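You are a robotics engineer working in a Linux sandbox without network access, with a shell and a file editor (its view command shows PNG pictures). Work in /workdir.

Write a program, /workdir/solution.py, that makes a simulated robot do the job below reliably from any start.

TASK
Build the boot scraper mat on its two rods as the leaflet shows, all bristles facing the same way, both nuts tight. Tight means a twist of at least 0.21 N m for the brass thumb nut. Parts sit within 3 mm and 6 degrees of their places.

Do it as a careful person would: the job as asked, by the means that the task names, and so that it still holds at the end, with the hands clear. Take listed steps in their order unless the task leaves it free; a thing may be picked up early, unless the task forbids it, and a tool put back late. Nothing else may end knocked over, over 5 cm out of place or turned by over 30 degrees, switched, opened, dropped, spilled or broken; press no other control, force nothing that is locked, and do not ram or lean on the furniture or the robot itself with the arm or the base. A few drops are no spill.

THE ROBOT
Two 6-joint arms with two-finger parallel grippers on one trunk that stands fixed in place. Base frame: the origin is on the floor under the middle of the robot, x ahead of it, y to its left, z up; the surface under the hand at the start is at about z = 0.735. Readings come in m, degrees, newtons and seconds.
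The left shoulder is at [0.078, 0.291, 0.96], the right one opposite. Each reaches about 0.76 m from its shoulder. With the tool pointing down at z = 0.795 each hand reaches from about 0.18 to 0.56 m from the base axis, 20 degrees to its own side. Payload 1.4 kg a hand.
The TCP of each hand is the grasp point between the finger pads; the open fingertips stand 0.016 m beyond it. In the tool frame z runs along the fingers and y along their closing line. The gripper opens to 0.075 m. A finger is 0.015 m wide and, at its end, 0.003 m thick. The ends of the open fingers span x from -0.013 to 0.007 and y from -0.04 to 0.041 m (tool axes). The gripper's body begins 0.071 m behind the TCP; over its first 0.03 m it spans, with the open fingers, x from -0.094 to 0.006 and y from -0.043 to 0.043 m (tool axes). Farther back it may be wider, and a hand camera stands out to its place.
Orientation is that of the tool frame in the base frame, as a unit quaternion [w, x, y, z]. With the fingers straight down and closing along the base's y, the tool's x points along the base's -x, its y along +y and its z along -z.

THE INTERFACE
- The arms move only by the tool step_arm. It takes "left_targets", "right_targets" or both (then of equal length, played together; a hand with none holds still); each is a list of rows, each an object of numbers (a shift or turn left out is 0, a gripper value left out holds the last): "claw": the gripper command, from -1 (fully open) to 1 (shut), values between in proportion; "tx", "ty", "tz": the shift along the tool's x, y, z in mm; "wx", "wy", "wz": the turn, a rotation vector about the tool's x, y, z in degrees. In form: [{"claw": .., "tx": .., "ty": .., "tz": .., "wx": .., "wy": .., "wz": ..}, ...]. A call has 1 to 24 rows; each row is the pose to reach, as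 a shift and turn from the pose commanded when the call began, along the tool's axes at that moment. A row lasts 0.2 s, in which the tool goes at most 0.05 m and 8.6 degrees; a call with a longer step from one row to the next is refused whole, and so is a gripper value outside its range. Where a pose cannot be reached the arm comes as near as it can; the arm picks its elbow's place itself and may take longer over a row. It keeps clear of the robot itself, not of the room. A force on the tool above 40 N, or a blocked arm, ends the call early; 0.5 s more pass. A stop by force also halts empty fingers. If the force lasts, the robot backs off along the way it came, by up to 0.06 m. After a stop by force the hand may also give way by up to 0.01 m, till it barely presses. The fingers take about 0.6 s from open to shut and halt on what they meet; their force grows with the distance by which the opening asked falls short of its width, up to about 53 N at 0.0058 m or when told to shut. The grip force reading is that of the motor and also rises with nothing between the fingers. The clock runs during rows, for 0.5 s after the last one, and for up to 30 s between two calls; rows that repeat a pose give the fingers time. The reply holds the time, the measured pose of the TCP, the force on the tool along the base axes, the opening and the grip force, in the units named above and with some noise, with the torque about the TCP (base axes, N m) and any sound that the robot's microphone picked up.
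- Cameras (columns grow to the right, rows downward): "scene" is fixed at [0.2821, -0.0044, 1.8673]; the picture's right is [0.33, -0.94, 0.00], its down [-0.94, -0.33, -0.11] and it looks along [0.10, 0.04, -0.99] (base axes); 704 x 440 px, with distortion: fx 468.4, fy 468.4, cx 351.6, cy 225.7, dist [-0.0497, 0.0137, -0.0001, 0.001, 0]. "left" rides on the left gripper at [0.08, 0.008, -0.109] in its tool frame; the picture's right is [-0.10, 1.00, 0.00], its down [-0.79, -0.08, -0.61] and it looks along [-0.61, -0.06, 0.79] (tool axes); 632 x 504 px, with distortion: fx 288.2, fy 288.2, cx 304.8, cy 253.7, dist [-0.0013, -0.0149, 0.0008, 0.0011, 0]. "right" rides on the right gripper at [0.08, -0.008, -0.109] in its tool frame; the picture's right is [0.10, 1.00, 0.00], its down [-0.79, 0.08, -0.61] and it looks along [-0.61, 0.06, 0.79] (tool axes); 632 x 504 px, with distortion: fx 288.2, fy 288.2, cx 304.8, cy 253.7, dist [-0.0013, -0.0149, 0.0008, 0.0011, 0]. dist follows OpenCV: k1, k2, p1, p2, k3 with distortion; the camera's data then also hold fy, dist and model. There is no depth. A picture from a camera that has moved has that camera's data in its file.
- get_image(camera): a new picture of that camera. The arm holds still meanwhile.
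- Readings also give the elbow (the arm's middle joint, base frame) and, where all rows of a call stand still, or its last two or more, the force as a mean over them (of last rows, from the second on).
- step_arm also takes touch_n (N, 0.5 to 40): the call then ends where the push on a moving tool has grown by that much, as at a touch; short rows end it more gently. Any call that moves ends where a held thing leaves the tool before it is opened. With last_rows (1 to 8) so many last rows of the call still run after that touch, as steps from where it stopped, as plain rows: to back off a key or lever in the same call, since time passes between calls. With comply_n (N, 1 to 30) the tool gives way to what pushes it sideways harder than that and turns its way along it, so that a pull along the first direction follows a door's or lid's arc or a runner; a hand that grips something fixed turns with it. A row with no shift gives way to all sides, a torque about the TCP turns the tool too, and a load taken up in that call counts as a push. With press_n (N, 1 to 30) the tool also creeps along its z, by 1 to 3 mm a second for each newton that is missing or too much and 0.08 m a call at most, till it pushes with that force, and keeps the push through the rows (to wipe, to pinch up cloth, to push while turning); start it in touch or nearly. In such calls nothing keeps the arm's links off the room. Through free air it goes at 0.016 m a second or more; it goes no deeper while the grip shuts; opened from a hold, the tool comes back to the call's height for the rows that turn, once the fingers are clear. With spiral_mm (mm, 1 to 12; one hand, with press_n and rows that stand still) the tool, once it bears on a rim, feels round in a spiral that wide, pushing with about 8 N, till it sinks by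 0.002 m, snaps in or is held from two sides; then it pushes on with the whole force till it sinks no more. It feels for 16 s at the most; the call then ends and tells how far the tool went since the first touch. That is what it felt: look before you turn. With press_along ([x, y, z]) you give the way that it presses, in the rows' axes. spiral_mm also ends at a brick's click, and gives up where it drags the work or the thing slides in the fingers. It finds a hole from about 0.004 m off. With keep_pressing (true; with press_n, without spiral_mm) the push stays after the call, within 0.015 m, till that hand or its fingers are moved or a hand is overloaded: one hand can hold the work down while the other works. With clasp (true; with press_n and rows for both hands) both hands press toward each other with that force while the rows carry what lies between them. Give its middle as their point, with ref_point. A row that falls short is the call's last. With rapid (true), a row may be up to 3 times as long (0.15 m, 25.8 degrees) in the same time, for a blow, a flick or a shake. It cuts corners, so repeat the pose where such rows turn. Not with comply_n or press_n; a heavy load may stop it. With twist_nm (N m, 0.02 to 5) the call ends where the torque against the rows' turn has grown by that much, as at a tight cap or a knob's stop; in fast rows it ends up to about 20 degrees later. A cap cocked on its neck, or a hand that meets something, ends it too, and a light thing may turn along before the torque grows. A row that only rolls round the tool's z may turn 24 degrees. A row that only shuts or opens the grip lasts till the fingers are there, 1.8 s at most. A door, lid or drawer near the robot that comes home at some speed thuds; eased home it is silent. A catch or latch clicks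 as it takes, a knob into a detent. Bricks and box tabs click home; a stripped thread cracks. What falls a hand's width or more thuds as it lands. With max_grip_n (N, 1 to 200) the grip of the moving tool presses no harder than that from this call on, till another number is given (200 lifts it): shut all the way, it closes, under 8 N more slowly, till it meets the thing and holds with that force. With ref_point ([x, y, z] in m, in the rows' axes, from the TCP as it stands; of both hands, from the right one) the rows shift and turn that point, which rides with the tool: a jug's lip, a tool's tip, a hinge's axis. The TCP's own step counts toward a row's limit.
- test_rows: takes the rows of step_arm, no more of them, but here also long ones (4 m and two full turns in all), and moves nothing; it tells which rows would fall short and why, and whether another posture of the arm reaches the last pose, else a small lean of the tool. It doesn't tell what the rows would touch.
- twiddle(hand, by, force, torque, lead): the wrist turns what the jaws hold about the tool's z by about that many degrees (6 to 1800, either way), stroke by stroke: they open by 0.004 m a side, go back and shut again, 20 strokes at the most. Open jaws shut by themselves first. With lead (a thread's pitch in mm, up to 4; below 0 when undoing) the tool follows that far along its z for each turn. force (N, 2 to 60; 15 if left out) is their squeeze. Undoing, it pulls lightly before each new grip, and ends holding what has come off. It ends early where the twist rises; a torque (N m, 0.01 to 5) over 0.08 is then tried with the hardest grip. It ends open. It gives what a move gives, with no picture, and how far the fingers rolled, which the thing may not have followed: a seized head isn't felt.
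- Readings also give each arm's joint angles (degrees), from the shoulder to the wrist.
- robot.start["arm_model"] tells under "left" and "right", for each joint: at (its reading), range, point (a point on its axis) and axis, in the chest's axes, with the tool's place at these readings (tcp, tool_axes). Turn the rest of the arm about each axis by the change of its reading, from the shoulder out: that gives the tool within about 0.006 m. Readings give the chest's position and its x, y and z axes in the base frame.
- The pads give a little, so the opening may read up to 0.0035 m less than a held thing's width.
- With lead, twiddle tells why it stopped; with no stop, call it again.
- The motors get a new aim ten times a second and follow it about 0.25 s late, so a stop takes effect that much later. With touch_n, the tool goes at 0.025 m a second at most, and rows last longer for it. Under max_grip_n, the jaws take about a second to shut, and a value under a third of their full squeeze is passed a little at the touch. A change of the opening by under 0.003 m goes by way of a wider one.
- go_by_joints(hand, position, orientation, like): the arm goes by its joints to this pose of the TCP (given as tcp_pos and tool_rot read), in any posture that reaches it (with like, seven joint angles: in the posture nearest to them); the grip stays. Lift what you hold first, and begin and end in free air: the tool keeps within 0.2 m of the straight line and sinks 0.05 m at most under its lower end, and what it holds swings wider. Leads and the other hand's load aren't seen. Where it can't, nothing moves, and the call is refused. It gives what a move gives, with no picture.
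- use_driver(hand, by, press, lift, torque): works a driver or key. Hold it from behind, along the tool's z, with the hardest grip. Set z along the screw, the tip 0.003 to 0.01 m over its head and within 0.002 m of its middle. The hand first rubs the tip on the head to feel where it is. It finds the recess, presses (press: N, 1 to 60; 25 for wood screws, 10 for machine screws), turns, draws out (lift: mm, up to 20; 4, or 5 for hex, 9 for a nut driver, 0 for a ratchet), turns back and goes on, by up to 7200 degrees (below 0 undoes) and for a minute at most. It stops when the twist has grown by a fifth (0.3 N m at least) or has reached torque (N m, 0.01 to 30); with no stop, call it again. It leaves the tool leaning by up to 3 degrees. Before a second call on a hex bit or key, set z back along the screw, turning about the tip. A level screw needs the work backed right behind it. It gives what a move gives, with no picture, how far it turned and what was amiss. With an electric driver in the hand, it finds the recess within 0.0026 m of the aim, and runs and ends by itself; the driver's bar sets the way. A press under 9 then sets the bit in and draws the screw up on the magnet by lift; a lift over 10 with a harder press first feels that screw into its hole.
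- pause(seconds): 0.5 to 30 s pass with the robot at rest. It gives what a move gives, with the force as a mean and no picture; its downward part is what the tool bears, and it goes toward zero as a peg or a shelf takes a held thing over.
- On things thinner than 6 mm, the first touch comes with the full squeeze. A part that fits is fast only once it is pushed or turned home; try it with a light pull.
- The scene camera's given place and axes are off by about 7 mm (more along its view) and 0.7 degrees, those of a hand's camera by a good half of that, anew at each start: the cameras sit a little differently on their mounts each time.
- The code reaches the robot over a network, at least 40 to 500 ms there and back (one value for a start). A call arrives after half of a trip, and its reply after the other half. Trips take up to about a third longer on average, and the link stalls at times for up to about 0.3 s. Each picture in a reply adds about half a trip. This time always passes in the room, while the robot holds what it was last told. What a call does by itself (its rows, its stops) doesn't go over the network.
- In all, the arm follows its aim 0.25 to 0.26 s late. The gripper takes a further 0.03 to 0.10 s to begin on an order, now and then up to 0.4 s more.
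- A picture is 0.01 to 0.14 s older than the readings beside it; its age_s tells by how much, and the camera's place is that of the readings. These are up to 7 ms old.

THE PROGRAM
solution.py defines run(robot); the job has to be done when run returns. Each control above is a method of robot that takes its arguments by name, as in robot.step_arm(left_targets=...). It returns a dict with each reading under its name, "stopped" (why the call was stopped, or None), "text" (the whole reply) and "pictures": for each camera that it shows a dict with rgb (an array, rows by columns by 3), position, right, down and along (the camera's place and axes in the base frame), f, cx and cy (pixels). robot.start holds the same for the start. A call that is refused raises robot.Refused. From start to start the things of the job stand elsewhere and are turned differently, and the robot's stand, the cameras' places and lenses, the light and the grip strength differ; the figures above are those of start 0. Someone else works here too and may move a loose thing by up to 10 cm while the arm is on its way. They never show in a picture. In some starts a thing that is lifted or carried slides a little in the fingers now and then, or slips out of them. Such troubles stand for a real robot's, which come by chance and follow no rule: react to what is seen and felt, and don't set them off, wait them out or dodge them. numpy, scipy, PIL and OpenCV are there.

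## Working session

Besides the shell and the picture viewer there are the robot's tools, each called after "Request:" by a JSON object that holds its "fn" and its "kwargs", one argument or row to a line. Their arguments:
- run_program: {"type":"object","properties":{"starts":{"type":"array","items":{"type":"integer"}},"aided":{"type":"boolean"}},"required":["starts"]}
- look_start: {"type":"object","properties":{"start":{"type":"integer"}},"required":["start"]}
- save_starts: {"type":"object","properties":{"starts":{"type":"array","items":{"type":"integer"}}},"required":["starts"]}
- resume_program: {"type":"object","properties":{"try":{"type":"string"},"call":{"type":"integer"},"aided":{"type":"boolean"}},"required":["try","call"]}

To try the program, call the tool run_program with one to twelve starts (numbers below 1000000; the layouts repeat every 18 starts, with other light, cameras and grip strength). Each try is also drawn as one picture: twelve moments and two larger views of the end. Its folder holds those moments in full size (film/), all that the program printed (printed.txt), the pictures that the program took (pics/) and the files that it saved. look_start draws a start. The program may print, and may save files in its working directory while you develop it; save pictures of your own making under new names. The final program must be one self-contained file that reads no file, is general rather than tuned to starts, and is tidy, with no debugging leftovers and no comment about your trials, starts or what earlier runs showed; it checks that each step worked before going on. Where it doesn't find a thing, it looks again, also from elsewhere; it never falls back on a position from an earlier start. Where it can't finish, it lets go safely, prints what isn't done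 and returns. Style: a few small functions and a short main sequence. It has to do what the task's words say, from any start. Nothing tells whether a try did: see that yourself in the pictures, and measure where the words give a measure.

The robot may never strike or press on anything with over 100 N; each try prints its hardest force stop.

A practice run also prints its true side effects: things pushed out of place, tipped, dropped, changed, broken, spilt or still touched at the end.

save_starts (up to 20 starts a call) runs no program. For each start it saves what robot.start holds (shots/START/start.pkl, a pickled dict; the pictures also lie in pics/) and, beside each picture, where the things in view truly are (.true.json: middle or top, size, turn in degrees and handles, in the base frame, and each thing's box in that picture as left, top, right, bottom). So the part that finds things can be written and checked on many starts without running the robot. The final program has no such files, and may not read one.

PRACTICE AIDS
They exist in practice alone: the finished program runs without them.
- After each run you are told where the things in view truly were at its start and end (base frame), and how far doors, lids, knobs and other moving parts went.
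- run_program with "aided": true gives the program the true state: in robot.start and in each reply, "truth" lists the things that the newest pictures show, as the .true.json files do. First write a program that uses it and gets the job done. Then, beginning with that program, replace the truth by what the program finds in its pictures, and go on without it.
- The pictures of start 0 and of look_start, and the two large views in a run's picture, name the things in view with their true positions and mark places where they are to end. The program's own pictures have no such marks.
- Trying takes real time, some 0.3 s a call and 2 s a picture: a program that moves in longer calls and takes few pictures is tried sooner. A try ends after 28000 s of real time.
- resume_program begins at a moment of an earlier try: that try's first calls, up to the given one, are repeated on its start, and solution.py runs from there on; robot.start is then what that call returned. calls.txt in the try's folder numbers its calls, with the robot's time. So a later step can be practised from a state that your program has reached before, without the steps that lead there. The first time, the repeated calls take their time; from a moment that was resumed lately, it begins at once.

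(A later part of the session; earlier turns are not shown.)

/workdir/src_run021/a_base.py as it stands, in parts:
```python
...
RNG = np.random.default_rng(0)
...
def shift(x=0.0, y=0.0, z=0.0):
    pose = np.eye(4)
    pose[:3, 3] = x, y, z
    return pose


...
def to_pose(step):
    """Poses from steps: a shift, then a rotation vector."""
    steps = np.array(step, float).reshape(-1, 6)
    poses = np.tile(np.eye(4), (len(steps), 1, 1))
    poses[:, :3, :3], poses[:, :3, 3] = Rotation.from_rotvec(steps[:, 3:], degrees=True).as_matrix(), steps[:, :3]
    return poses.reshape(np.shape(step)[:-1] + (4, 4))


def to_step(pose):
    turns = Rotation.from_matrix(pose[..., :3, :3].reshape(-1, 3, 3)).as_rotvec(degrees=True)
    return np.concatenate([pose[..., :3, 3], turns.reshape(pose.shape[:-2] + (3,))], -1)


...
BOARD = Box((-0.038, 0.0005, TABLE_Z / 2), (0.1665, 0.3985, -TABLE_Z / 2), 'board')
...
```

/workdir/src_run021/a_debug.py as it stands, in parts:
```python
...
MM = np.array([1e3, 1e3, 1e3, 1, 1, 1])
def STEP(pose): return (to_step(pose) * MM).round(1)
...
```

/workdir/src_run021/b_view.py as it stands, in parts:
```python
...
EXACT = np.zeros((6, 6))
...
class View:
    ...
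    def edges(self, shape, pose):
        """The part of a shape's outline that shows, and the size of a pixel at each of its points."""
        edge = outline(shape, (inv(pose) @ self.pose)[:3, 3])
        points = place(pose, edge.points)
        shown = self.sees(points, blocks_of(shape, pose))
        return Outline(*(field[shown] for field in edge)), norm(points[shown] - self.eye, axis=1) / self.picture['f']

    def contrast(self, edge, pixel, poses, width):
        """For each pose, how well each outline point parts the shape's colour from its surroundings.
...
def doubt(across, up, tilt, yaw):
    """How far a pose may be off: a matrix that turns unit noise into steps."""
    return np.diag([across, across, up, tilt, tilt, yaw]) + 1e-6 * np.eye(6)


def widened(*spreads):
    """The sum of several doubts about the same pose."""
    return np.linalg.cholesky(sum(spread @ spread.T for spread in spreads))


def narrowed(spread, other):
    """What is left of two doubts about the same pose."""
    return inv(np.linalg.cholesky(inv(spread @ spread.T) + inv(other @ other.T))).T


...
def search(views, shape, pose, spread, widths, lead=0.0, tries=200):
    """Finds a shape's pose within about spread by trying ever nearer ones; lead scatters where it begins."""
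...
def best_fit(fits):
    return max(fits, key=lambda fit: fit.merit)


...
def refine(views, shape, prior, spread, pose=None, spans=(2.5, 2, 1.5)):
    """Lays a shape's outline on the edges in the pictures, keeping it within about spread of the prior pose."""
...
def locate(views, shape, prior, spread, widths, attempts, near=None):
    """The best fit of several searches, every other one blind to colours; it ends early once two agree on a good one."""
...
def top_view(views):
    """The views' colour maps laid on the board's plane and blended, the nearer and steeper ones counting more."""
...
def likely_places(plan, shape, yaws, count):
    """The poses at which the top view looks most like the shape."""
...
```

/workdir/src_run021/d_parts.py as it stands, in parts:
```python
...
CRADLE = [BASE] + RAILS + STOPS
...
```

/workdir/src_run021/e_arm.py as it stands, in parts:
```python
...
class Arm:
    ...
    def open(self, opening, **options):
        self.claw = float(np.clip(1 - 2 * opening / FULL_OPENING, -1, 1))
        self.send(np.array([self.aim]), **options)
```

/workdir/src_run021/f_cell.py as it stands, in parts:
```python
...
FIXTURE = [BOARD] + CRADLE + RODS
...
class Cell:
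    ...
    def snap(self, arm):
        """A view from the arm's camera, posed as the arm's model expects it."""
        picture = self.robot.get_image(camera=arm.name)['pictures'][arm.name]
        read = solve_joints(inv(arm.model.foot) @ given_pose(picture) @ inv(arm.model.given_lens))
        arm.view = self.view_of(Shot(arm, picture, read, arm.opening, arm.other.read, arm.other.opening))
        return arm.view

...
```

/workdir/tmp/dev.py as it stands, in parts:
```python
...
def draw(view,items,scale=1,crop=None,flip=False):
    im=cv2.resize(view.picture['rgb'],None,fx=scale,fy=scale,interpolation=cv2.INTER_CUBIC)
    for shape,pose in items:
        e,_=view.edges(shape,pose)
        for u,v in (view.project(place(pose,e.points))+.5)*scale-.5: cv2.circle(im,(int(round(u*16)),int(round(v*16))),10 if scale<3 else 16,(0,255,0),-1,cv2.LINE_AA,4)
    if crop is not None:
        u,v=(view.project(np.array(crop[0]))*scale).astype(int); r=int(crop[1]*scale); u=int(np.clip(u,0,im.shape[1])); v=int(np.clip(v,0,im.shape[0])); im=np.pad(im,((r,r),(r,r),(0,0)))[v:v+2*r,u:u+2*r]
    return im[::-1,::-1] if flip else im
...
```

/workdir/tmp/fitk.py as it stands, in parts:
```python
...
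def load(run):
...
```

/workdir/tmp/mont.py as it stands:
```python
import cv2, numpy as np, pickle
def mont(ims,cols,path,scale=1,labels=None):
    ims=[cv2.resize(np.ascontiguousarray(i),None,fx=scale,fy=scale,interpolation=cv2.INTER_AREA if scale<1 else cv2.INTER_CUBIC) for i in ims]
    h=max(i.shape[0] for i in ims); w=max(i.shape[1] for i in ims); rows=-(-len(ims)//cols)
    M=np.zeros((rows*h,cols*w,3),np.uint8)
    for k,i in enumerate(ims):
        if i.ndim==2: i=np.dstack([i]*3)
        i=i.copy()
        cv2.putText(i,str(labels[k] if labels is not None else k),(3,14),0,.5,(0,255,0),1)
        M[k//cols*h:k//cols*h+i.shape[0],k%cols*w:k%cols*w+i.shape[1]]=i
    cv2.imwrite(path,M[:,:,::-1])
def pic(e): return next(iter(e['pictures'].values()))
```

View /workdir/tmp/a.png

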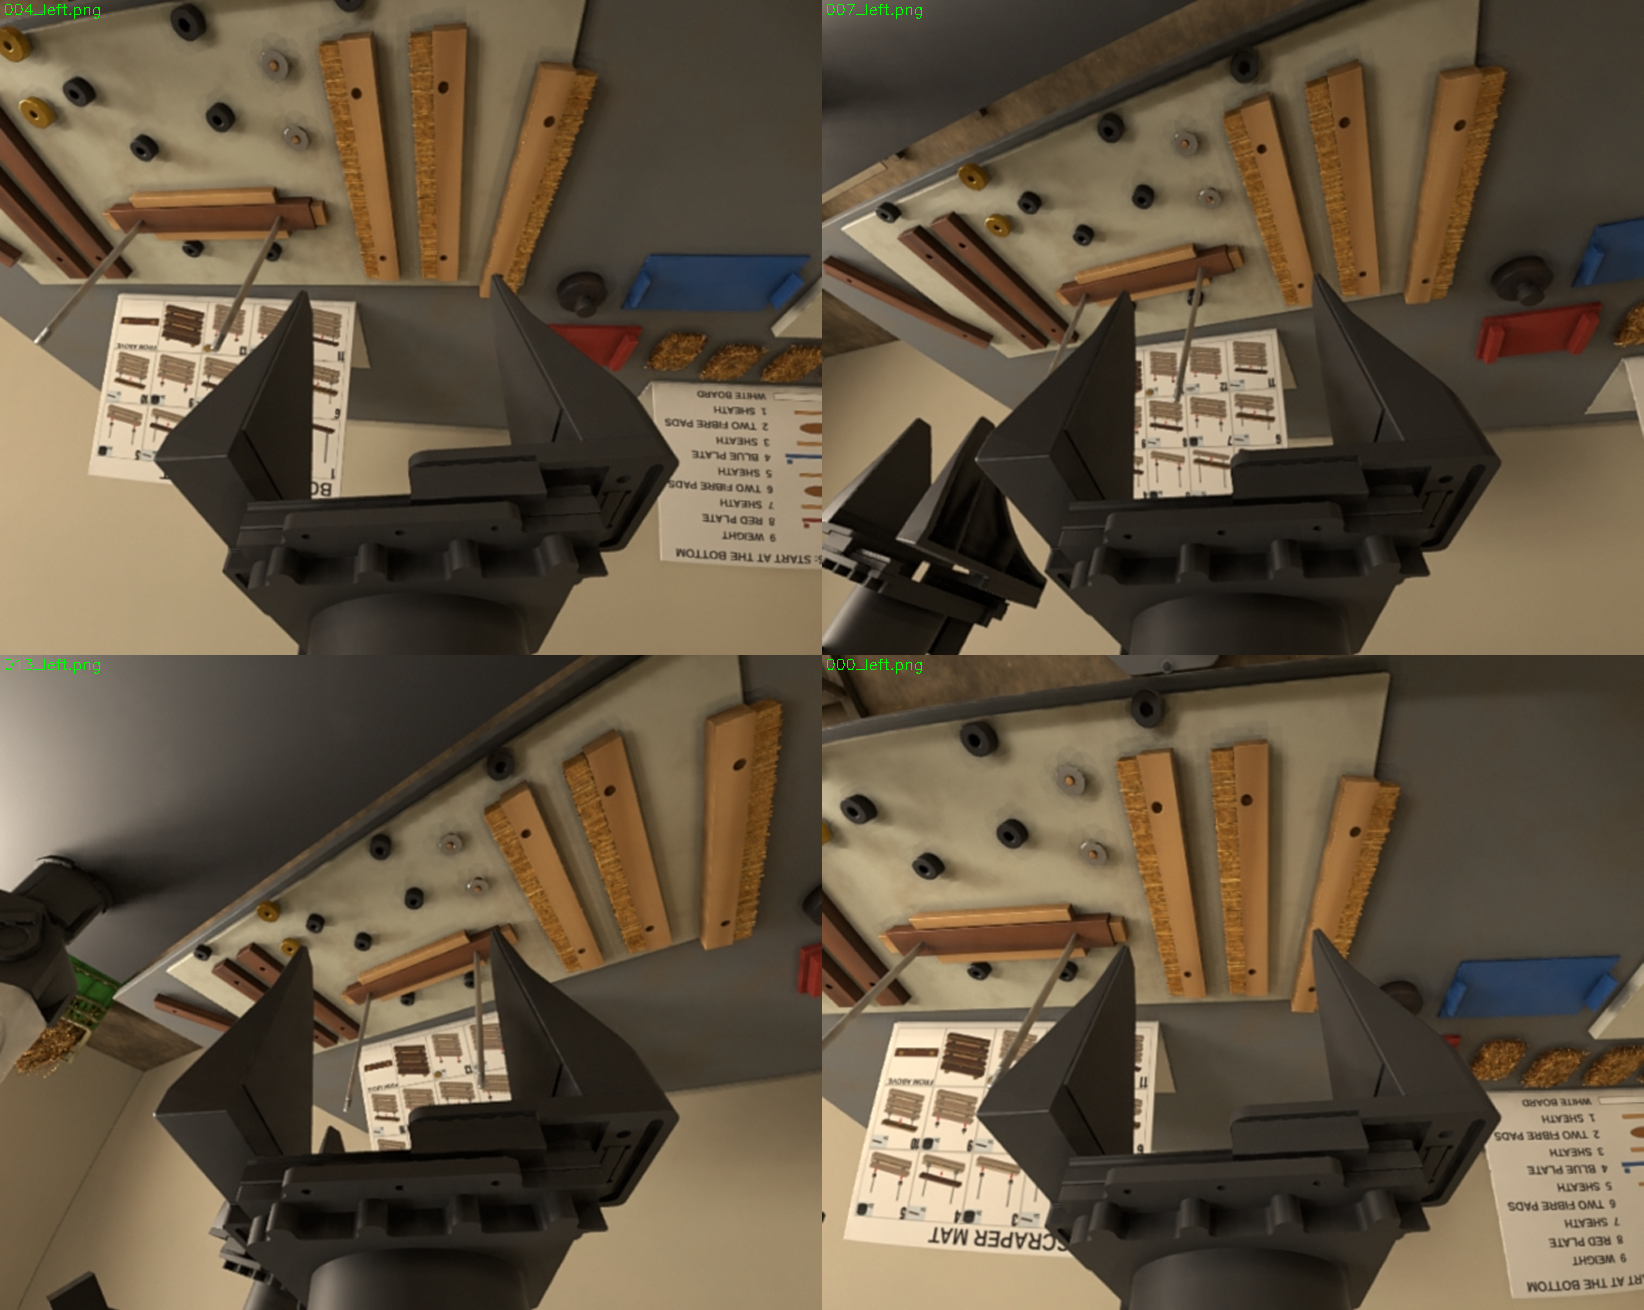

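```bash
cd /workdir && cat runs/021_start66/pics/004_left.json; echo; cat runs/021_start66/pics/000_left.json | head -c 600; echo; grep -h "fixture " runs/021_*/debug.txt runs/01[3-6]_*/debug.txt | cut -c1-120 | awk '{print $5,$6,$7,$8,$9,$10,$11,$12,$13,$14,$15,$16}' | head -70; head -12 runs/021_start66/calls.txt
```

```text
{"position": [0.1925, 0.1751, 1.1356], "right": [0.1014, 0.9928, -0.0633], "down": [0.6928, -0.0249, 0.7207], "along": [0.714, -0.117, -0.6904], "f": 288.2, "cx": 304.8, "cy": 253.7, "fy": 288.2, "dist": [-0.0013, -0.0149, 0.0008, 0.0011, 0], "model": "radial", "age_s": 0.084}
{"position": [0.2151, 0.1623, 1.1089], "right": [0.0986, 0.9951, 0.0021], "down": [0.7933, -0.0799, 0.6036], "along": [0.6009, -0.0579, -0.7973], "f": 288.2, "cx": 304.8, "cy": 253.7, "fy": 288.2, "dist": [-0.0013, -0.0149, 0.0008, 0.0011, 0], "model": "radial", "age_s": 0.091}
left 0.84 0.73 [338.] [ 79.5 -27.2 -4.6 -0.6 2.1 2.7] 
right 0.76 0.72 [389.] [109.7 -57.1 5.4 0.9 -0.1 -4.9]  
left 0.8 0.68 [390.] [120.4 -45.3 -6.4 1.5 -0.4 -3.9]  
right 0.79 0.68 [391.] [115.9 -49. -12.8 -1.1 2. -0.7]  
left 0.83 0.69 [361.] [ 95.7 -82.2 12.2 -0.5 -1.8 2.3] 
right 0.74 0.71 [419.] [ 47.5 -93.1 -5.1 -1.8 1.8 1.4] 
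left 0.83 0.74 [434.] [-75.5 -68.4 -12.3 1.8 2. 0.8]  
right 0.85 0.74 [420.] [-73.8 -92.5 -5.4 -1.3 1.3 -0.1]  
left 0.73 0.61 [413.] [127. -48.7 7.6 -0.8 -0.9 -1.8]  
right 0.71 0.7 [368.] [141.2 -50.5 9.9 -0.2 -1.1 -1.9]  
left 0.85 0.7 [392.] [ 4.7 -47.5 11.8 -2. -1.7 4.6] 
right 0.82 0.65 [379.] [-20.2 -24.2 1.8 -0.4 -0.7 2.7]  
left 0.42 0.49 [423.] [-52.4 -90.5 -24.7 -0.5 3.9 -3. ] 
left 0.34 0.38 [381.] [ -57. -168. -24.8 2.5 5.7 -1.2] 
left 0.25 0.28 [407.] [ 1.2 182.1 17.6 -4.3 -1.4 -3.6] 
left 0.59 0.52 [406.] [-46.5 -88.3 -21.7 5.8 5.1 1. ] 
left 0.34 0.17 [394.] [ -48.4 -176.3 -17.8 0.1 4. -0.1] 
left 0.32 0.36 [418.] [ -35. -150.3 -43.9 8.7 3.4 3.9] 
left 0.42 0.38 [181.] [ -61.8 -122. -11. -0.5 4.8 -0.5] 
left 0.3 0.29 [237.] [-62.3 -70.1 2.6 -3. -0.3 -2.8]  
left 0.43 0.28 [178.] [ -66.9 -107.3 13.6 -2.6 1.8 0.1] 
left 0.57 0.44 [330.] [-38.5 -75.8 -16. 0.2 4.6 -6. ] 
left 0.34 0.32 [286.] [ -43. -223.2 24.8 -1.1 -2.9 17.1] 
left 0.23 0.22 [297.] [-162.5 -355.9 -5.3 0.2 1.1 8.9]  
left 0.79 0.76 [408.] [ 41.8 -55.1 21.4 -2.7 -2.6 0. ]
right 0.81 0.69 [306.] [ 20.4 -47.3 -4.9 -0.8 1.2 -0.7] 
left 0.89 0.74 [370.] [111.8 7.8 -9.4 -0.4 1.7 -1.6]  
right 0.8 0.74 [360.] [102.2 13.3 -25.7 -1.1 2.5 0.7]  
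left 0.84 0.75 [359.] [44.6 13.4 8. 0.5 -3. 0.6]  
right 0.84 0.74 [339.] [37.7 31. 4.9 1.3 -1.4 -0.2]  
left 0.79 0.67 [395.] [ 79.7 -25.7 -14.1 -0.3 2.3 2.8] 
right 0.64 0.68 [393.] [107.6 -52.3 13.6 1.4 -0.2 -5.1]  
right 0.58 0.57 [396.] [106.6 -52.3 14.6 0.9 -1.6 -5.1]  
right 0.31 0.36 [409.] [ -94.2 -331.8 15.1 3.3 -0.5 -5.2] 
right 0.39 0.39 [281.] [112.4 23.1 2.3 -1.8 0. -7. ] 
right 0.53 0.51 [229.] [105.4 -39.1 4.4 1.6 -0.4 -4.8]  
right 0.25 0.29 [334.] [ 89.6 315.9 37. 4. -3. -20. ]
right 0.73 0.76 [136.] [129.8 -54.9 7.5 -0.2 -1.1 -7.2]  
left 0.74 0.59 [334.] [105.2 -48.6 -4. 1.5 -0.5 -4. ] 
left 0.18 0.3 [455.] [102.8 114.9 10.3 7.5 -11.7 9.3]  
left 0.37 0.36 [355.] [ 167.8 -306.4 -55.3 7.4 3.1 8.9] 
left 0.74 0.55 [302.] [109.9 -49.5 2.9 1.3 -0.7 -4.5]  
left 0.74 0.55 [303.] [110.6 -49.6 2.3 1.3 -0.8 -4.3]  
left 0.74 0.55 [303.] [110.7 -49.6 2.3 1.3 -0.8 -4.3]  
left 0.85 0.68 [207.] [ 94.1 -45.7 -8.5 1.6 0.3 -4. ]
right 0.6 0.59 [404.] [116.6 -46. -19. -2. 1.3 -0.3]  
right 0.24 0.26 [339.] [ 91.9 -449.4 12.5 0.9 -0.7 -13.4] 
right 0.23 0.29 [334.] [ 71.5 -450.4 11.5 0.6 0.8 -16.2] 
right 0.13 0.13 [277.] [ 35. -539.5 13.2 1.1 -1.7 -9.9] 
right 0.12 0.12 [268.] [ 43.6 -541.8 12.4 2.1 -0.9 -12.7] 
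right 0.3 0.35 [410.] [136.1 243.5 8.2 1.6 1. -4.7]  
right 0.74 0.73 [136.] [112.6 -45.5 -23.4 -1.6 2.4 -0.3]  
left 0.51 0.43 [370.] [ 58.3 -248.1 -9.9 -3.6 1.3 1.6] 
left 0.52 0.45 [335.] [ 42. -216.1 4.8 -2. 0. 4.6] 
left 0.34 0.36 [437.] [ 64.5 -346.6 -5.4 0.6 -1.3 7.2] 
left 0.61 0.49 [303.] [ 19.6 -206.2 5.1 -2.6 2.7 2.4] 
left 0.48 0.42 [312.] [ 31. -194. -7.4 5.1 0.3 7. ]
left 0.32 0.35 [438.] [ 6.5 -70.6 -4.4 2.8 -1. 9.6] 
left 0.73 0.55 [263.] [ 51.8 -215.8 22.2 -4.8 -1.5 1.9] 
left 0.22 0.23 [446.] [94.6 88.6 11.2 -3.9 1.3 7.8]  
left 0.38 0.38 [415.] [-103.8 84.9 17.3 1.2 -1.9 -0. ] 
left 0.9 0.56 [382.] [ 0.7 -200.8 3.6 -3.8 3.9 1.8] 
right 0.86 0.59 [403.] [ 30.6 -179.7 -6.3 1. 1.1 -1.2] 
left 0.76 0.63 [351.] [ 99. -85.9 9.7 -0.4 -2.2 2. ]
right 0.82 0.62 [348.] [ 82.8 -89.5 -6.3 -2.3 -0.3 1.8] 
left 0.58 0.61 [440.] [-71.7 -76.4 -26.2 0.6 -0.8 -0.2]  
left 0.3 0.33 [390.] [ -24.4 -313.9 -5.7 -2.2 -0.8 7.7] 
left 0.3 0.33 [384.] [ -37.1 -296.3 6.4 -2.9 -1.2 8.5] 
left 0.82 0.58 [372.] [-77.9 -68.5 -9.4 2. 1.4 0.6]  
right 0.85 0.68 [402.] [-80.9 -89.6 1.4 -1. 1.6 -0.9]  
1 1.4 s step_arm
2 2.8 s step_arm
3 3.5 s step_arm
4 3.6 s get_image
5 17.2 s step_arm
6 17.3 s get_image
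7 31.6 s step_arm
8 31.6 s get_image
9 44.5 s step_arm
10 44.6 s get_image
11 59.5 s step_arm
12 59.5 s get_image
```

```bash
cd /workdir && cat > tmp/t50.py <<'EOF'
from dev import *
import dev, json, os
START=pickle.load(open('/workdir/shots/0/start.pkl','rb'))
def loadpic(f):
    p=json.load(open(f[:-4]+'.json')); p['rgb']=cv2.imread(f)[:,:,::-1].copy(); return p
class R:
    start=START; Refused=KeyError
    def get_image(self,camera): return {'pictures':{camera:self.pic}}
def first_view(f):
    r=R(); r.pic=loadpic(f); cell=Cell(r); arm=cell.arms['right' in f]
    view=cell.snap(arm)
    if 'right' in f or True:
        arm.other.read=arm.other.read+[0,-10,0,0,0,0]; view=cell.snap(arm)
    spread,view.spread=view.spread,EXACT
    return cell,arm,view,spread
if __name__=='__main__':
    ims=[]
    for f in sys.argv[1:]:
        cell,arm,view,spread=first_view(f)
        print(f,(norm(spread,axis=1)*MM).round(1))
        G=likely_places(top_view([view]), CRADLE, np.arange(-12, 13, 3), 3)
        for g in G: print('  guess',STEP(g))
        t=time.time()
        fit=locate([view], FIXTURE, G[0], spread, (14, 8, 4, 2), 20, narrowed(spread, doubt(0.008, 0.014, 10, 4)))
        print('  ',round(fit.support,2),round(fit.contrast,2),round(fit.merit,2),STEP(fit.pose),time.time()-t)
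        ims+=[draw(view,[(FIXTURE,G[0])],1.3,flip=True),draw(view,[(FIXTURE,fit.pose)],1.3,flip=True)]
    mont(ims,2,'/workdir/tmp/a.png')
EOF
OMP_NUM_THREADS=1 python3 tmp/t50.py runs/021_start66/pics/004_left.png runs/021_start66/pics/007_left.png
```

```text
runs/021_start66/pics/004_left.png [38.7 37.8 16.2  2.6  2.6  3.8]
  guess [-62.5 -67.5   0.    0.    0.   -3. ]
  guess [ -67.5 -185.     0.     0.     0.    -3. ]
  guess [-57.5  37.5   0.    0.    0.   -3. ]
   0.56 0.57 0.29 [-47.8 -96.7 -31.9   1.9   3.4  -1.8] 7.7268006801605225
runs/021_start66/pics/007_left.png [37.7 38.7 16.2  2.6  2.6  3.8]
  guess [-57.5 -62.5   0.    0.    0.   -3. ]
  guess [ -62.5 -182.5    0.     0.     0.    -6. ]
  guess [ -42.5 -187.5    0.     0.     0.    12. ]
   0.54 0.48 0.24 [-39.6 -90.  -31.9   3.9   4.1  -1.1] 7.591355323791504
```

View /workdir/tmp/a.png

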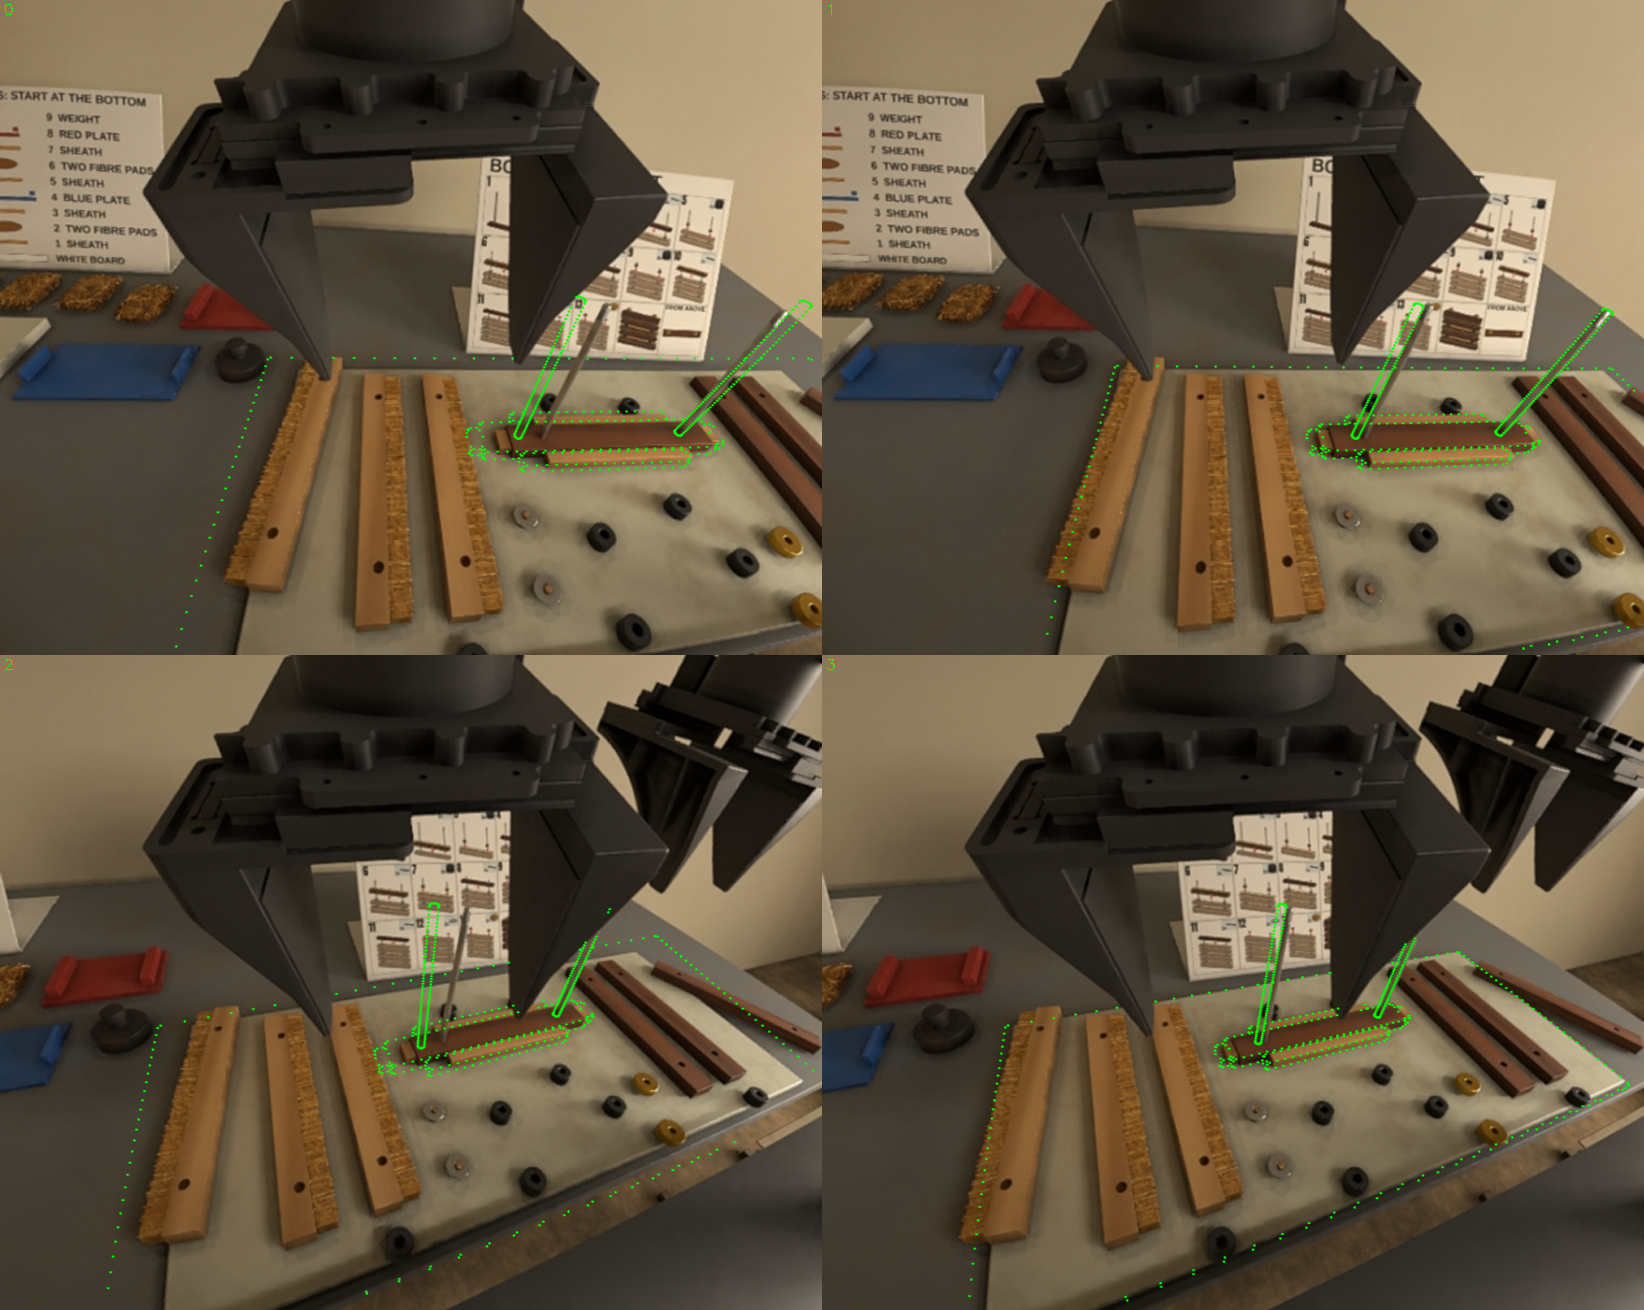

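```bash
cd /workdir && cat > tmp/t51.py <<'EOF'
from t50 import *
def home_in(view, guess, spread, rounds):
    fits=[]; near=narrowed(spread, doubt(0.008, 0.014, 10, 4))
    for k in range(rounds):
        fits.append(locate([view], FIXTURE, guess, 2*spread, (14, 8, 4, 2), 4, near))
        guess=best_fit(fits).pose
        if fits[-1].support>0.75 and k: break
    return best_fit(fits),[round(f.support,2) for f in fits]
if __name__=='__main__':
  for f in sys.argv[1:]:
    cell,arm,view,spread=first_view(f)
    G=likely_places(top_view([view]), CRADLE, np.arange(-12, 13, 3), 3)
    t=time.time()
    fit,h=home_in(view,G[0],spread,8)
    print(f[5:],round(fit.support,2),round(fit.merit,2),fit.shown.round(),STEP(fit.pose),h,round(time.time()-t),flush=True)
EOF
OMP_NUM_THREADS=1 python3 tmp/t51.py runs/021_start66/pics/0{04,07,10,13,16}_left.png
```

```text
021_start66/pics/004_left.png 0.64 0.4 [432.] [ -33.7 -119.9  -59.2    1.2    2.8   -2.4] [0.3, 0.43, 0.43, 0.56, 0.55, 0.55, 0.55, 0.64] 14
021_start66/pics/007_left.png 0.76 0.48 [418.] [-35.8 -99.7 -37.8   4.1   4.1  -0.6] [0.34, 0.39, 0.76] 5
021_start66/pics/010_left.png 0.42 0.14 [187.] [ -66.3 -104.5   24.2   -7.7   -1.7    1.7] [0.4, 0.41, 0.42, 0.41, 0.41, 0.41, 0.41, 0.41] 10
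021_start66/pics/013_left.png 0.57 0.26 [331.] [-38.  -75.6 -16.3   0.3   4.7  -6. ] [0.49, 0.56, 0.56, 0.56, 0.56, 0.57, 0.56, 0.56] 12Traceback (most recent call last):
  File "/workdir/tmp/t51.py", line 14, in <module>
    fit,h=home_in(view,G[0],spread,8)
                       ~^^^
IndexError: list index out of range
```

Request:
{"fn": "save_starts", "kwargs": {
  "starts": [900,901,902,903,904,905,906,907,908,909,910,911,912,913,914,915,916,917,918,919]
}}

```text
shots/900: start.pkl, pics/000_scene.true.json, pics/000_right.true.json, pics/000_left.true.json
shots/901: start.pkl, pics/000_scene.true.json, pics/000_right.true.json, pics/000_left.true.json
shots/902: start.pkl, pics/000_scene.true.json, pics/000_right.true.json, pics/000_left.true.json
shots/903: start.pkl, pics/000_scene.true.json, pics/000_right.true.json, pics/000_left.true.json
shots/904: start.pkl, pics/000_scene.true.json, pics/000_right.true.json, pics/000_left.true.json
shots/905: start.pkl, pics/000_scene.true.json, pics/000_right.true.json, pics/000_left.true.json
shots/906: start.pkl, pics/000_scene.true.json, pics/000_right.true.json, pics/000_left.true.json
shots/907: start.pkl, pics/000_scene.true.json, pics/000_right.true.json, pics/000_left.true.json
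shots/908: start.pkl, pics/000_scene.true.json, pics/000_right.true.json, pics/000_left.true.json
shots/909: start.pkl, pics/000_scene.true.json, pics/000_right.true.json, pics/000_left.true.json
shots/910: start.pkl, pics/000_scene.true.json, pics/000_right.true.json, pics/000_left.true.json
shots/911: start.pkl, pics/000_scene.true.json, pics/000_right.true.json, pics/000_left.true.json
shots/912: start.pkl, pics/000_scene.true.json, pics/000_right.true.json, pics/000_left.true.json
shots/913: start.pkl, pics/000_scene.true.json, pics/000_right.true.json, pics/000_left.true.json
shots/914: start.pkl, pics/000_scene.true.json, pics/000_right.true.json, pics/000_left.true.json
shots/915: start.pkl, pics/000_scene.true.json, pics/000_right.true.json, pics/000_left.true.json
shots/916: start.pkl, pics/000_scene.true.json, pics/000_right.true.json, pics/000_left.true.json
shots/917: start.pkl, pics/000_scene.true.json, pics/000_right.true.json, pics/000_left.true.json
shots/918: start.pkl, pics/000_scene.true.json, pics/000_right.true.json, pics/000_left.true.json
shots/919: start.pkl, pics/000_scene.true.json, pics/000_right.true.json, pics/000_left.true.json
```

```bash
cd /workdir && cat > tmp/t51.py <<'EOF'
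from t50 import *
def home_in(view, guess, spread, rounds):
    fits=[]
    for k in range(rounds):
        ray=np.c_[np.r_[(inv(guess) @ view.pose)[:3, 3], 0, 0, 0]]
        near=narrowed(1.5*spread, widened(doubt(0.01, 0.004, 10, 4), 0.08*ray))
        fits.append(locate([view], FIXTURE, guess, 2*spread, (14, 8, 4, 2), 4, near))
        guess=best_fit(fits).pose
        if fits[-1].support>0.75: break
    return best_fit(fits),[round(f.support,2) for f in fits]
if __name__=='__main__':
  for f in sys.argv[1:]:
    cell,arm,view,spread=first_view(f)
    G=likely_places(top_view([view]), CRADLE, np.arange(-12, 13, 3), 3)
    if not G: print(f,'none'); continue
    t=time.time()
    fit,h=home_in(view,G[0],spread,8)
    print(f[5:],round(fit.support,2),round(fit.merit,2),fit.shown.round(),STEP(fit.pose),h,round(time.time()-t),flush=True)
EOF
OMP_NUM_THREADS=1 python3 tmp/t51.py runs/021_start66/pics/0{04,07,13}_left.png runs/021_start66/pics/0{04,07,13}_left.png
```

```text
021_start66/pics/004_left.png 0.53 0.24 [420.] [-48.1 -96.6 -32.1  -1.1   2.5  -3.3] [0.49, 0.52, 0.53, 0.53, 0.52, 0.52, 0.52, 0.52] 11
021_start66/pics/007_left.png 0.76 0.48 [418.] [-35.8 -99.7 -37.8   4.1   4.1  -0.6] [0.39, 0.73, 0.72, 0.72, 0.72, 0.72, 0.76] 8
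021_start66/pics/013_left.png 0.69 0.42 [438.] [-19.  -98.8 -41.5   4.    2.1  -1.6] [0.49, 0.53, 0.58, 0.67, 0.68, 0.69, 0.68, 0.68] 11
021_start66/pics/004_left.png 0.52 0.28 [440.] [ -25.3 -130.5  -73.4   -4.6    0.1   -5.4] [0.31, 0.39, 0.4, 0.46, 0.5, 0.52, 0.51, 0.51] 11
021_start66/pics/007_left.png 0.76 0.49 [420.] [-35.9 -99.6 -37.7   4.1   4.1  -0.6] [0.76] 1
021_start66/pics/013_left.png 0.57 0.25 [331.] [-38.4 -76.  -15.9   0.3   4.7  -6. ] [0.5, 0.57, 0.55, 0.55, 0.55, 0.55, 0.56, 0.55] 12
```

```bash
cd /workdir && cat > tmp/t52.py <<'EOF'
from t50 import *
f=sys.argv[1]
cell,arm,view,spread=first_view(f)
fit=locate([view], FIXTURE, to_pose(np.array([-35.8,-99.7,-37.8,4.1,4.1,-0.6])/MM), 2*spread, (8, 4, 2), 20, doubt(0.006,0.006,1,1))
print(fit.support,fit.merit,STEP(fit.pose),view.white)
def score(p,w,v=view):
    e,px=v.edges(FIXTURE,p); s=v.contrast(e,px,p[None],w)[0]
    return {c:round(float(s[e.colour==c].sum())) for c in set(e.colour)}
for p in (fit.pose,to_pose(np.array([-48.1,-96.6,-32.1,-1.1,2.5,-3.3])/MM),to_pose(np.array([-33.7,-119.9,-59.2,1.2,2.8,-2.4])/MM)):
    for w in (14,8,4,2): print(w,score(p,w))
    print((inv(np.linalg.cholesky(spread@spread.T))@to_step(inv(shift(*p[:2,3]))@p)).round(1))
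ims=[draw(view,[(FIXTURE,fit.pose)],1,flip=True)]+[(np.clip(np.float32(view.maps[c]),0,1)*255).astype(np.uint8)[::-1,::-1] for c in ('board','dark','light')]
mont(ims,2,'/workdir/tmp/a.png',1.3)
EOF
OMP_NUM_THREADS=1 python3 tmp/t52.py runs/021_start66/pics/004_left.png
```

```text
0.7708138447146755 0.53070754398451 [ -45.4 -107.4  -38.1    3.2    4.9   -0.7] [150.1137 127.1155  96.7449]
14 {'': 26, 'light': 7, 'any': 152, 'dark': 19, 'board': 18}
8 {'': 25, 'light': 22, 'any': 157, 'dark': 29, 'board': 25}
4 {'': 22, 'light': 36, 'any': 179, 'dark': 29, 'board': 28}
2 {'': 23, 'light': 30, 'any': 191, 'dark': 26, 'board': 28}
[-0.  -0.  -2.6 -0.   1.  -0.3]
14 {'': 24, 'light': 5, 'any': 154, 'dark': 17, 'board': 15}
8 {'': 24, 'light': 15, 'any': 154, 'dark': 26, 'board': 17}
4 {'': 21, 'light': 21, 'any': 158, 'dark': 25, 'board': 16}
2 {'': 20, 'light': 11, 'any': 150, 'dark': 20, 'board': 12}
[-0.   0.  -2.2 -2.1 -2.1 -1.2]
14 {'': 27, 'light': 7, 'any': 153, 'dark': 19, 'board': 32}
8 {'': 27, 'light': 23, 'any': 160, 'dark': 30, 'board': 26}
4 {'': 22, 'light': 37, 'any': 175, 'dark': 30, 'board': 23}
2 {'': 22, 'light': 35, 'any': 189, 'dark': 28, 'board': 20}
[-0.   0.  -4.1 -2.1 -3.8 -0.7]
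```

View /workdir/tmp/a.png

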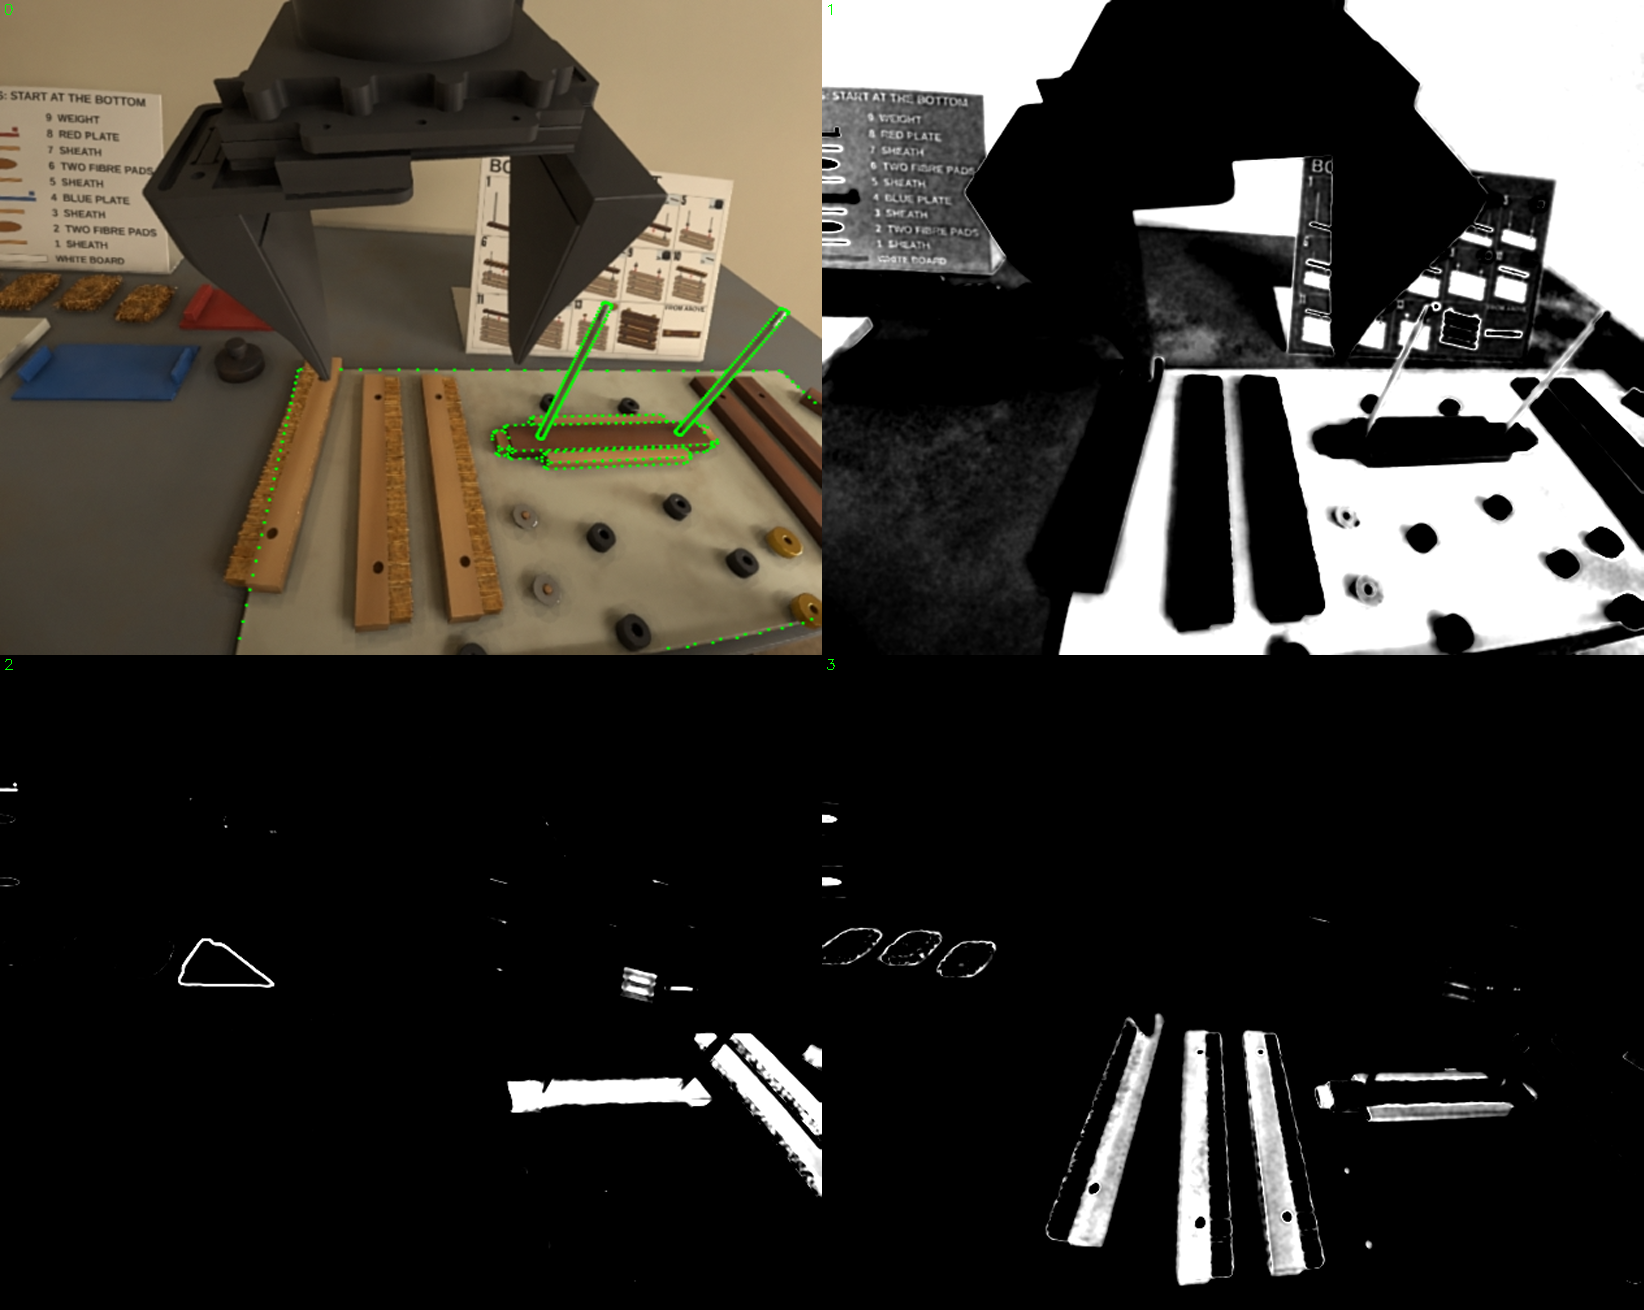

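```bash
cd /workdir && cat > tmp/t51.py <<'EOF'
from t50 import *
MODE=os.environ.get('MODE','a')
def home_in(view, guess, spread, rounds):
    fits=[]
    ray=np.c_[np.r_[(inv(guess) @ view.pose)[:3, 3], 0, 0, 0]]
    near=narrowed(1.5*spread, widened(doubt(0.012, 0.004, 10, 4), 0.08*ray))
    for k in range(rounds):
        flat=search([view], [BOARD]+CRADLE, guess, near, (20,14,8,4,2), 0.5*(k>0))
        fits.append(locate([view], FIXTURE, flat, 2*spread, (8, 4, 2), 2, 0.3*near))
        if sorted([0]+[f.support for f in fits])[-2]>0.72: break
    return best_fit(fits),[round(f.support,2) for f in fits]
if __name__=='__main__':
  for f in sys.argv[1:]:
    cell,arm,view,spread=first_view(f)
    G=likely_places(top_view([view]), CRADLE, np.arange(-12, 13, 3), 3)
    if not G: print(f,'none'); continue
    t=time.time()
    fit,h=home_in(view,G[0],spread,8)
    print(f[5:],round(fit.support,2),round(fit.merit,2),fit.shown.round(),STEP(fit.pose),h,round(time.time()-t),flush=True)
EOF
OMP_NUM_THREADS=1 python3 tmp/t51.py runs/021_start66/pics/0{04,07,10,13}_left.png runs/021_start66/pics/0{04,07,13}_left.png
```

```text
021_start66/pics/004_left.png 0.71 0.46 [427.] [ -41.2 -112.2  -45.7    2.1    4.2   -1.5] [0.53, 0.4, 0.65, 0.71, 0.3, 0.52, 0.54, 0.7] 6
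021_start66/pics/007_left.png 0.76 0.48 [417.] [-35.8 -99.6 -37.8   4.2   4.1  -0.5] [0.76, 0.76] 2
021_start66/pics/010_left.png 0.45 0.18 [162.] [ -63.3 -160.8  -14.7   -6.3    6.9   -6.6] [0.31, 0.36, 0.37, 0.45, 0.35, 0.43, 0.43, 0.43] 5
021_start66/pics/013_left.png 0.73 0.47 [439.] [-21.9 -96.9 -37.9   4.4   2.4  -1.1] [0.58, 0.58, 0.56, 0.73, 0.6, 0.57, 0.56, 0.61] 6
021_start66/pics/004_left.png 0.76 0.52 [427.] [ -45.5 -107.3  -38.     3.2    5.    -0.7] [0.7, 0.53, 0.45, 0.76, 0.65, 0.58, 0.53, 0.5] 6
021_start66/pics/007_left.png 0.76 0.49 [420.] [-35.9 -99.7 -37.7   4.1   4.1  -0.6] [0.63, 0.76, 0.45, 0.76] 3
021_start66/pics/013_left.png 0.64 0.38 [439.] [ -14.5 -101.8  -46.9    3.4    1.9   -2.2] [0.56, 0.42, 0.56, 0.54, 0.64, 0.6, 0.61, 0.58] 7
```

```bash
cd /workdir && cat > tmp/t51.py <<'EOF'
from t50 import *
MODE=os.environ.get('MODE','a')
def home_in(view, guess, spread, rounds):
    fits=[]
    ray=np.c_[np.r_[(inv(guess) @ view.pose)[:3, 3], 0, 0, 0]]
    near=narrowed(2*spread, widened(doubt(0.015, 0.004, 10, 5), 0.1*ray))
    for k in range(rounds):
        flat=search([view], [BOARD]+CRADLE, guess, near, (20,14,10,7,5,3), 0.4*(k>0), 700)
        fits.append(locate([view], FIXTURE, flat, 2*spread, (6, 4, 3, 2), 2, 0.2*near))
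        if sorted([0]+[f.support for f in fits])[-2]>0.72: break
    return best_fit(fits),[round(f.support,2) for f in fits]
if __name__=='__main__':
  for f in sys.argv[1:]:
    cell,arm,view,spread=first_view(f)
    G=likely_places(top_view([view]), CRADLE, np.arange(-12, 13, 3), 3)
    if not G: print(f,'none'); continue
    t=time.time()
    fit,h=home_in(view,G[0],spread,8)
    print(f[5:],round(fit.support,2),round(fit.merit,2),fit.shown.round(),STEP(fit.pose),h,round(time.time()-t),flush=True)
EOF
OMP_NUM_THREADS=1 python3 tmp/t51.py runs/021_start66/pics/0{04,07,10,13}_left.png runs/021_start66/pics/0{04,07,13}_left.png
```

```text
021_start66/pics/004_left.png 0.57 0.33 [439.] [ -27.9 -129.1  -68.5   -0.2    2.4   -3.5] [0.53, 0.53, 0.56, 0.57, 0.5, 0.49, 0.57, 0.48] 10
021_start66/pics/007_left.png 0.73 0.45 [421.] [ -33.4 -101.7  -41.6    3.6    3.6   -0.9] [0.51, 0.45, 0.64, 0.55, 0.51, 0.44, 0.43, 0.73] 10
021_start66/pics/010_left.png 0.44 0.17 [162.] [ -63.2 -160.8  -14.9   -6.4    6.9   -6.6] [0.37, 0.44, 0.37, 0.44, 0.44, 0.43, 0.43, 0.43] 7
021_start66/pics/013_left.png 0.6 0.33 [440.] [  -1.1 -113.   -63.6    1.7    0.4   -4.1] [0.53, 0.57, 0.58, 0.6, 0.57, 0.54, 0.48, 0.57] 10
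021_start66/pics/004_left.png 0.59 0.36 [439.] [ -27.4 -128.8  -69.7   -0.2    2.1   -3.4] [0.54, 0.59, 0.47, 0.5, 0.53, 0.48, 0.52, 0.58] 10
021_start66/pics/007_left.png 0.6 0.34 [426.] [ -24.7 -110.   -54.2    2.4    2.8   -2.3] [0.42, 0.42, 0.6, 0.44, 0.42, 0.47, 0.54, 0.43] 11
021_start66/pics/013_left.png 0.57 0.31 [442.] [   0.  -117.7  -65.9    2.3    1.4   -2.2] [0.53, 0.49, 0.53, 0.53, 0.53, 0.47, 0.47, 0.57] 12
```

```bash
cd /workdir && cat > tmp/t51.py <<'EOF'
from t50 import *
MODE=os.environ.get('MODE','a')
def home_in(view, guess, spread, rounds):
    ray=np.c_[np.r_[(inv(guess) @ view.pose)[:3, 3], 0, 0, 0]]
    near=narrowed(1.5*spread, widened(doubt(0.01, 0.004, 10, 4), 0.06*ray))
    fit=locate([view], FIXTURE, guess, 2*spread, (14, 8, 4, 2), 12, near); h=[round(fit.support,2)]
    for k in range(80):
        hop=fit.pose @ to_pose(fit.spread @ RNG.normal(0, RNG.uniform(2, 12), 6))
        fit=best_fit([fit,refine([view], FIXTURE, guess, 2*spread, hop, (6,4,3,2,1.5))])
        if k%10==9: h.append(round(fit.support,2))
        if fit.support>0.75: break
    return fit,h
if __name__=='__main__':
  for f in sys.argv[1:]:
    cell,arm,view,spread=first_view(f)
    G=likely_places(top_view([view]), CRADLE, np.arange(-12, 13, 3), 3)
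    if not G: print(f,'none'); continue
    t=time.time()
    fit,h=home_in(view,G[0],spread,8)
    print(f[5:],round(fit.support,2),round(fit.merit,2),fit.shown.round(),STEP(fit.pose),h,round(time.time()-t),flush=True)
EOF
OMP_NUM_THREADS=1 python3 tmp/t51.py runs/021_start66/pics/0{04,07,10,13}_left.png runs/021_start66/pics/0{04,07,13}_left.png
```

```text
021_start66/pics/004_left.png 0.76 0.52 [427.] [ -45.5 -107.4  -38.     3.1    4.9   -0.7] [0.42, 0.55, 0.57, 0.57] 7
021_start66/pics/007_left.png 0.76 0.49 [419.] [-35.8 -99.7 -37.9   4.1   4.1  -0.6] [0.72] 5
021_start66/pics/010_left.png 0.45 0.16 [175.] [ -79.3 -109.7   33.8   -8.7   -3.1   -9. ] [0.41, 0.45, 0.45, 0.45, 0.45, 0.45, 0.45, 0.45, 0.45] 9
021_start66/pics/013_left.png 0.58 0.26 [326.] [-38.4 -75.3 -16.    0.1   4.6  -6.2] [0.54, 0.58, 0.58, 0.58, 0.58, 0.58, 0.58, 0.58, 0.58] 9
021_start66/pics/004_left.png 0.76 0.52 [426.] [ -47.4 -105.5  -34.5    3.5    5.4   -0.5] [0.71] 6
021_start66/pics/007_left.png 0.77 0.5 [420.] [-35.9 -99.6 -37.7   4.1   4.1  -0.6] [0.69] 5
021_start66/pics/013_left.png 0.75 0.48 [439.] [-24.3 -94.8 -34.9   4.8   2.6  -0.7] [0.65, 0.74, 0.74, 0.74, 0.74, 0.74, 0.74, 0.75, 0.75] 9
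```

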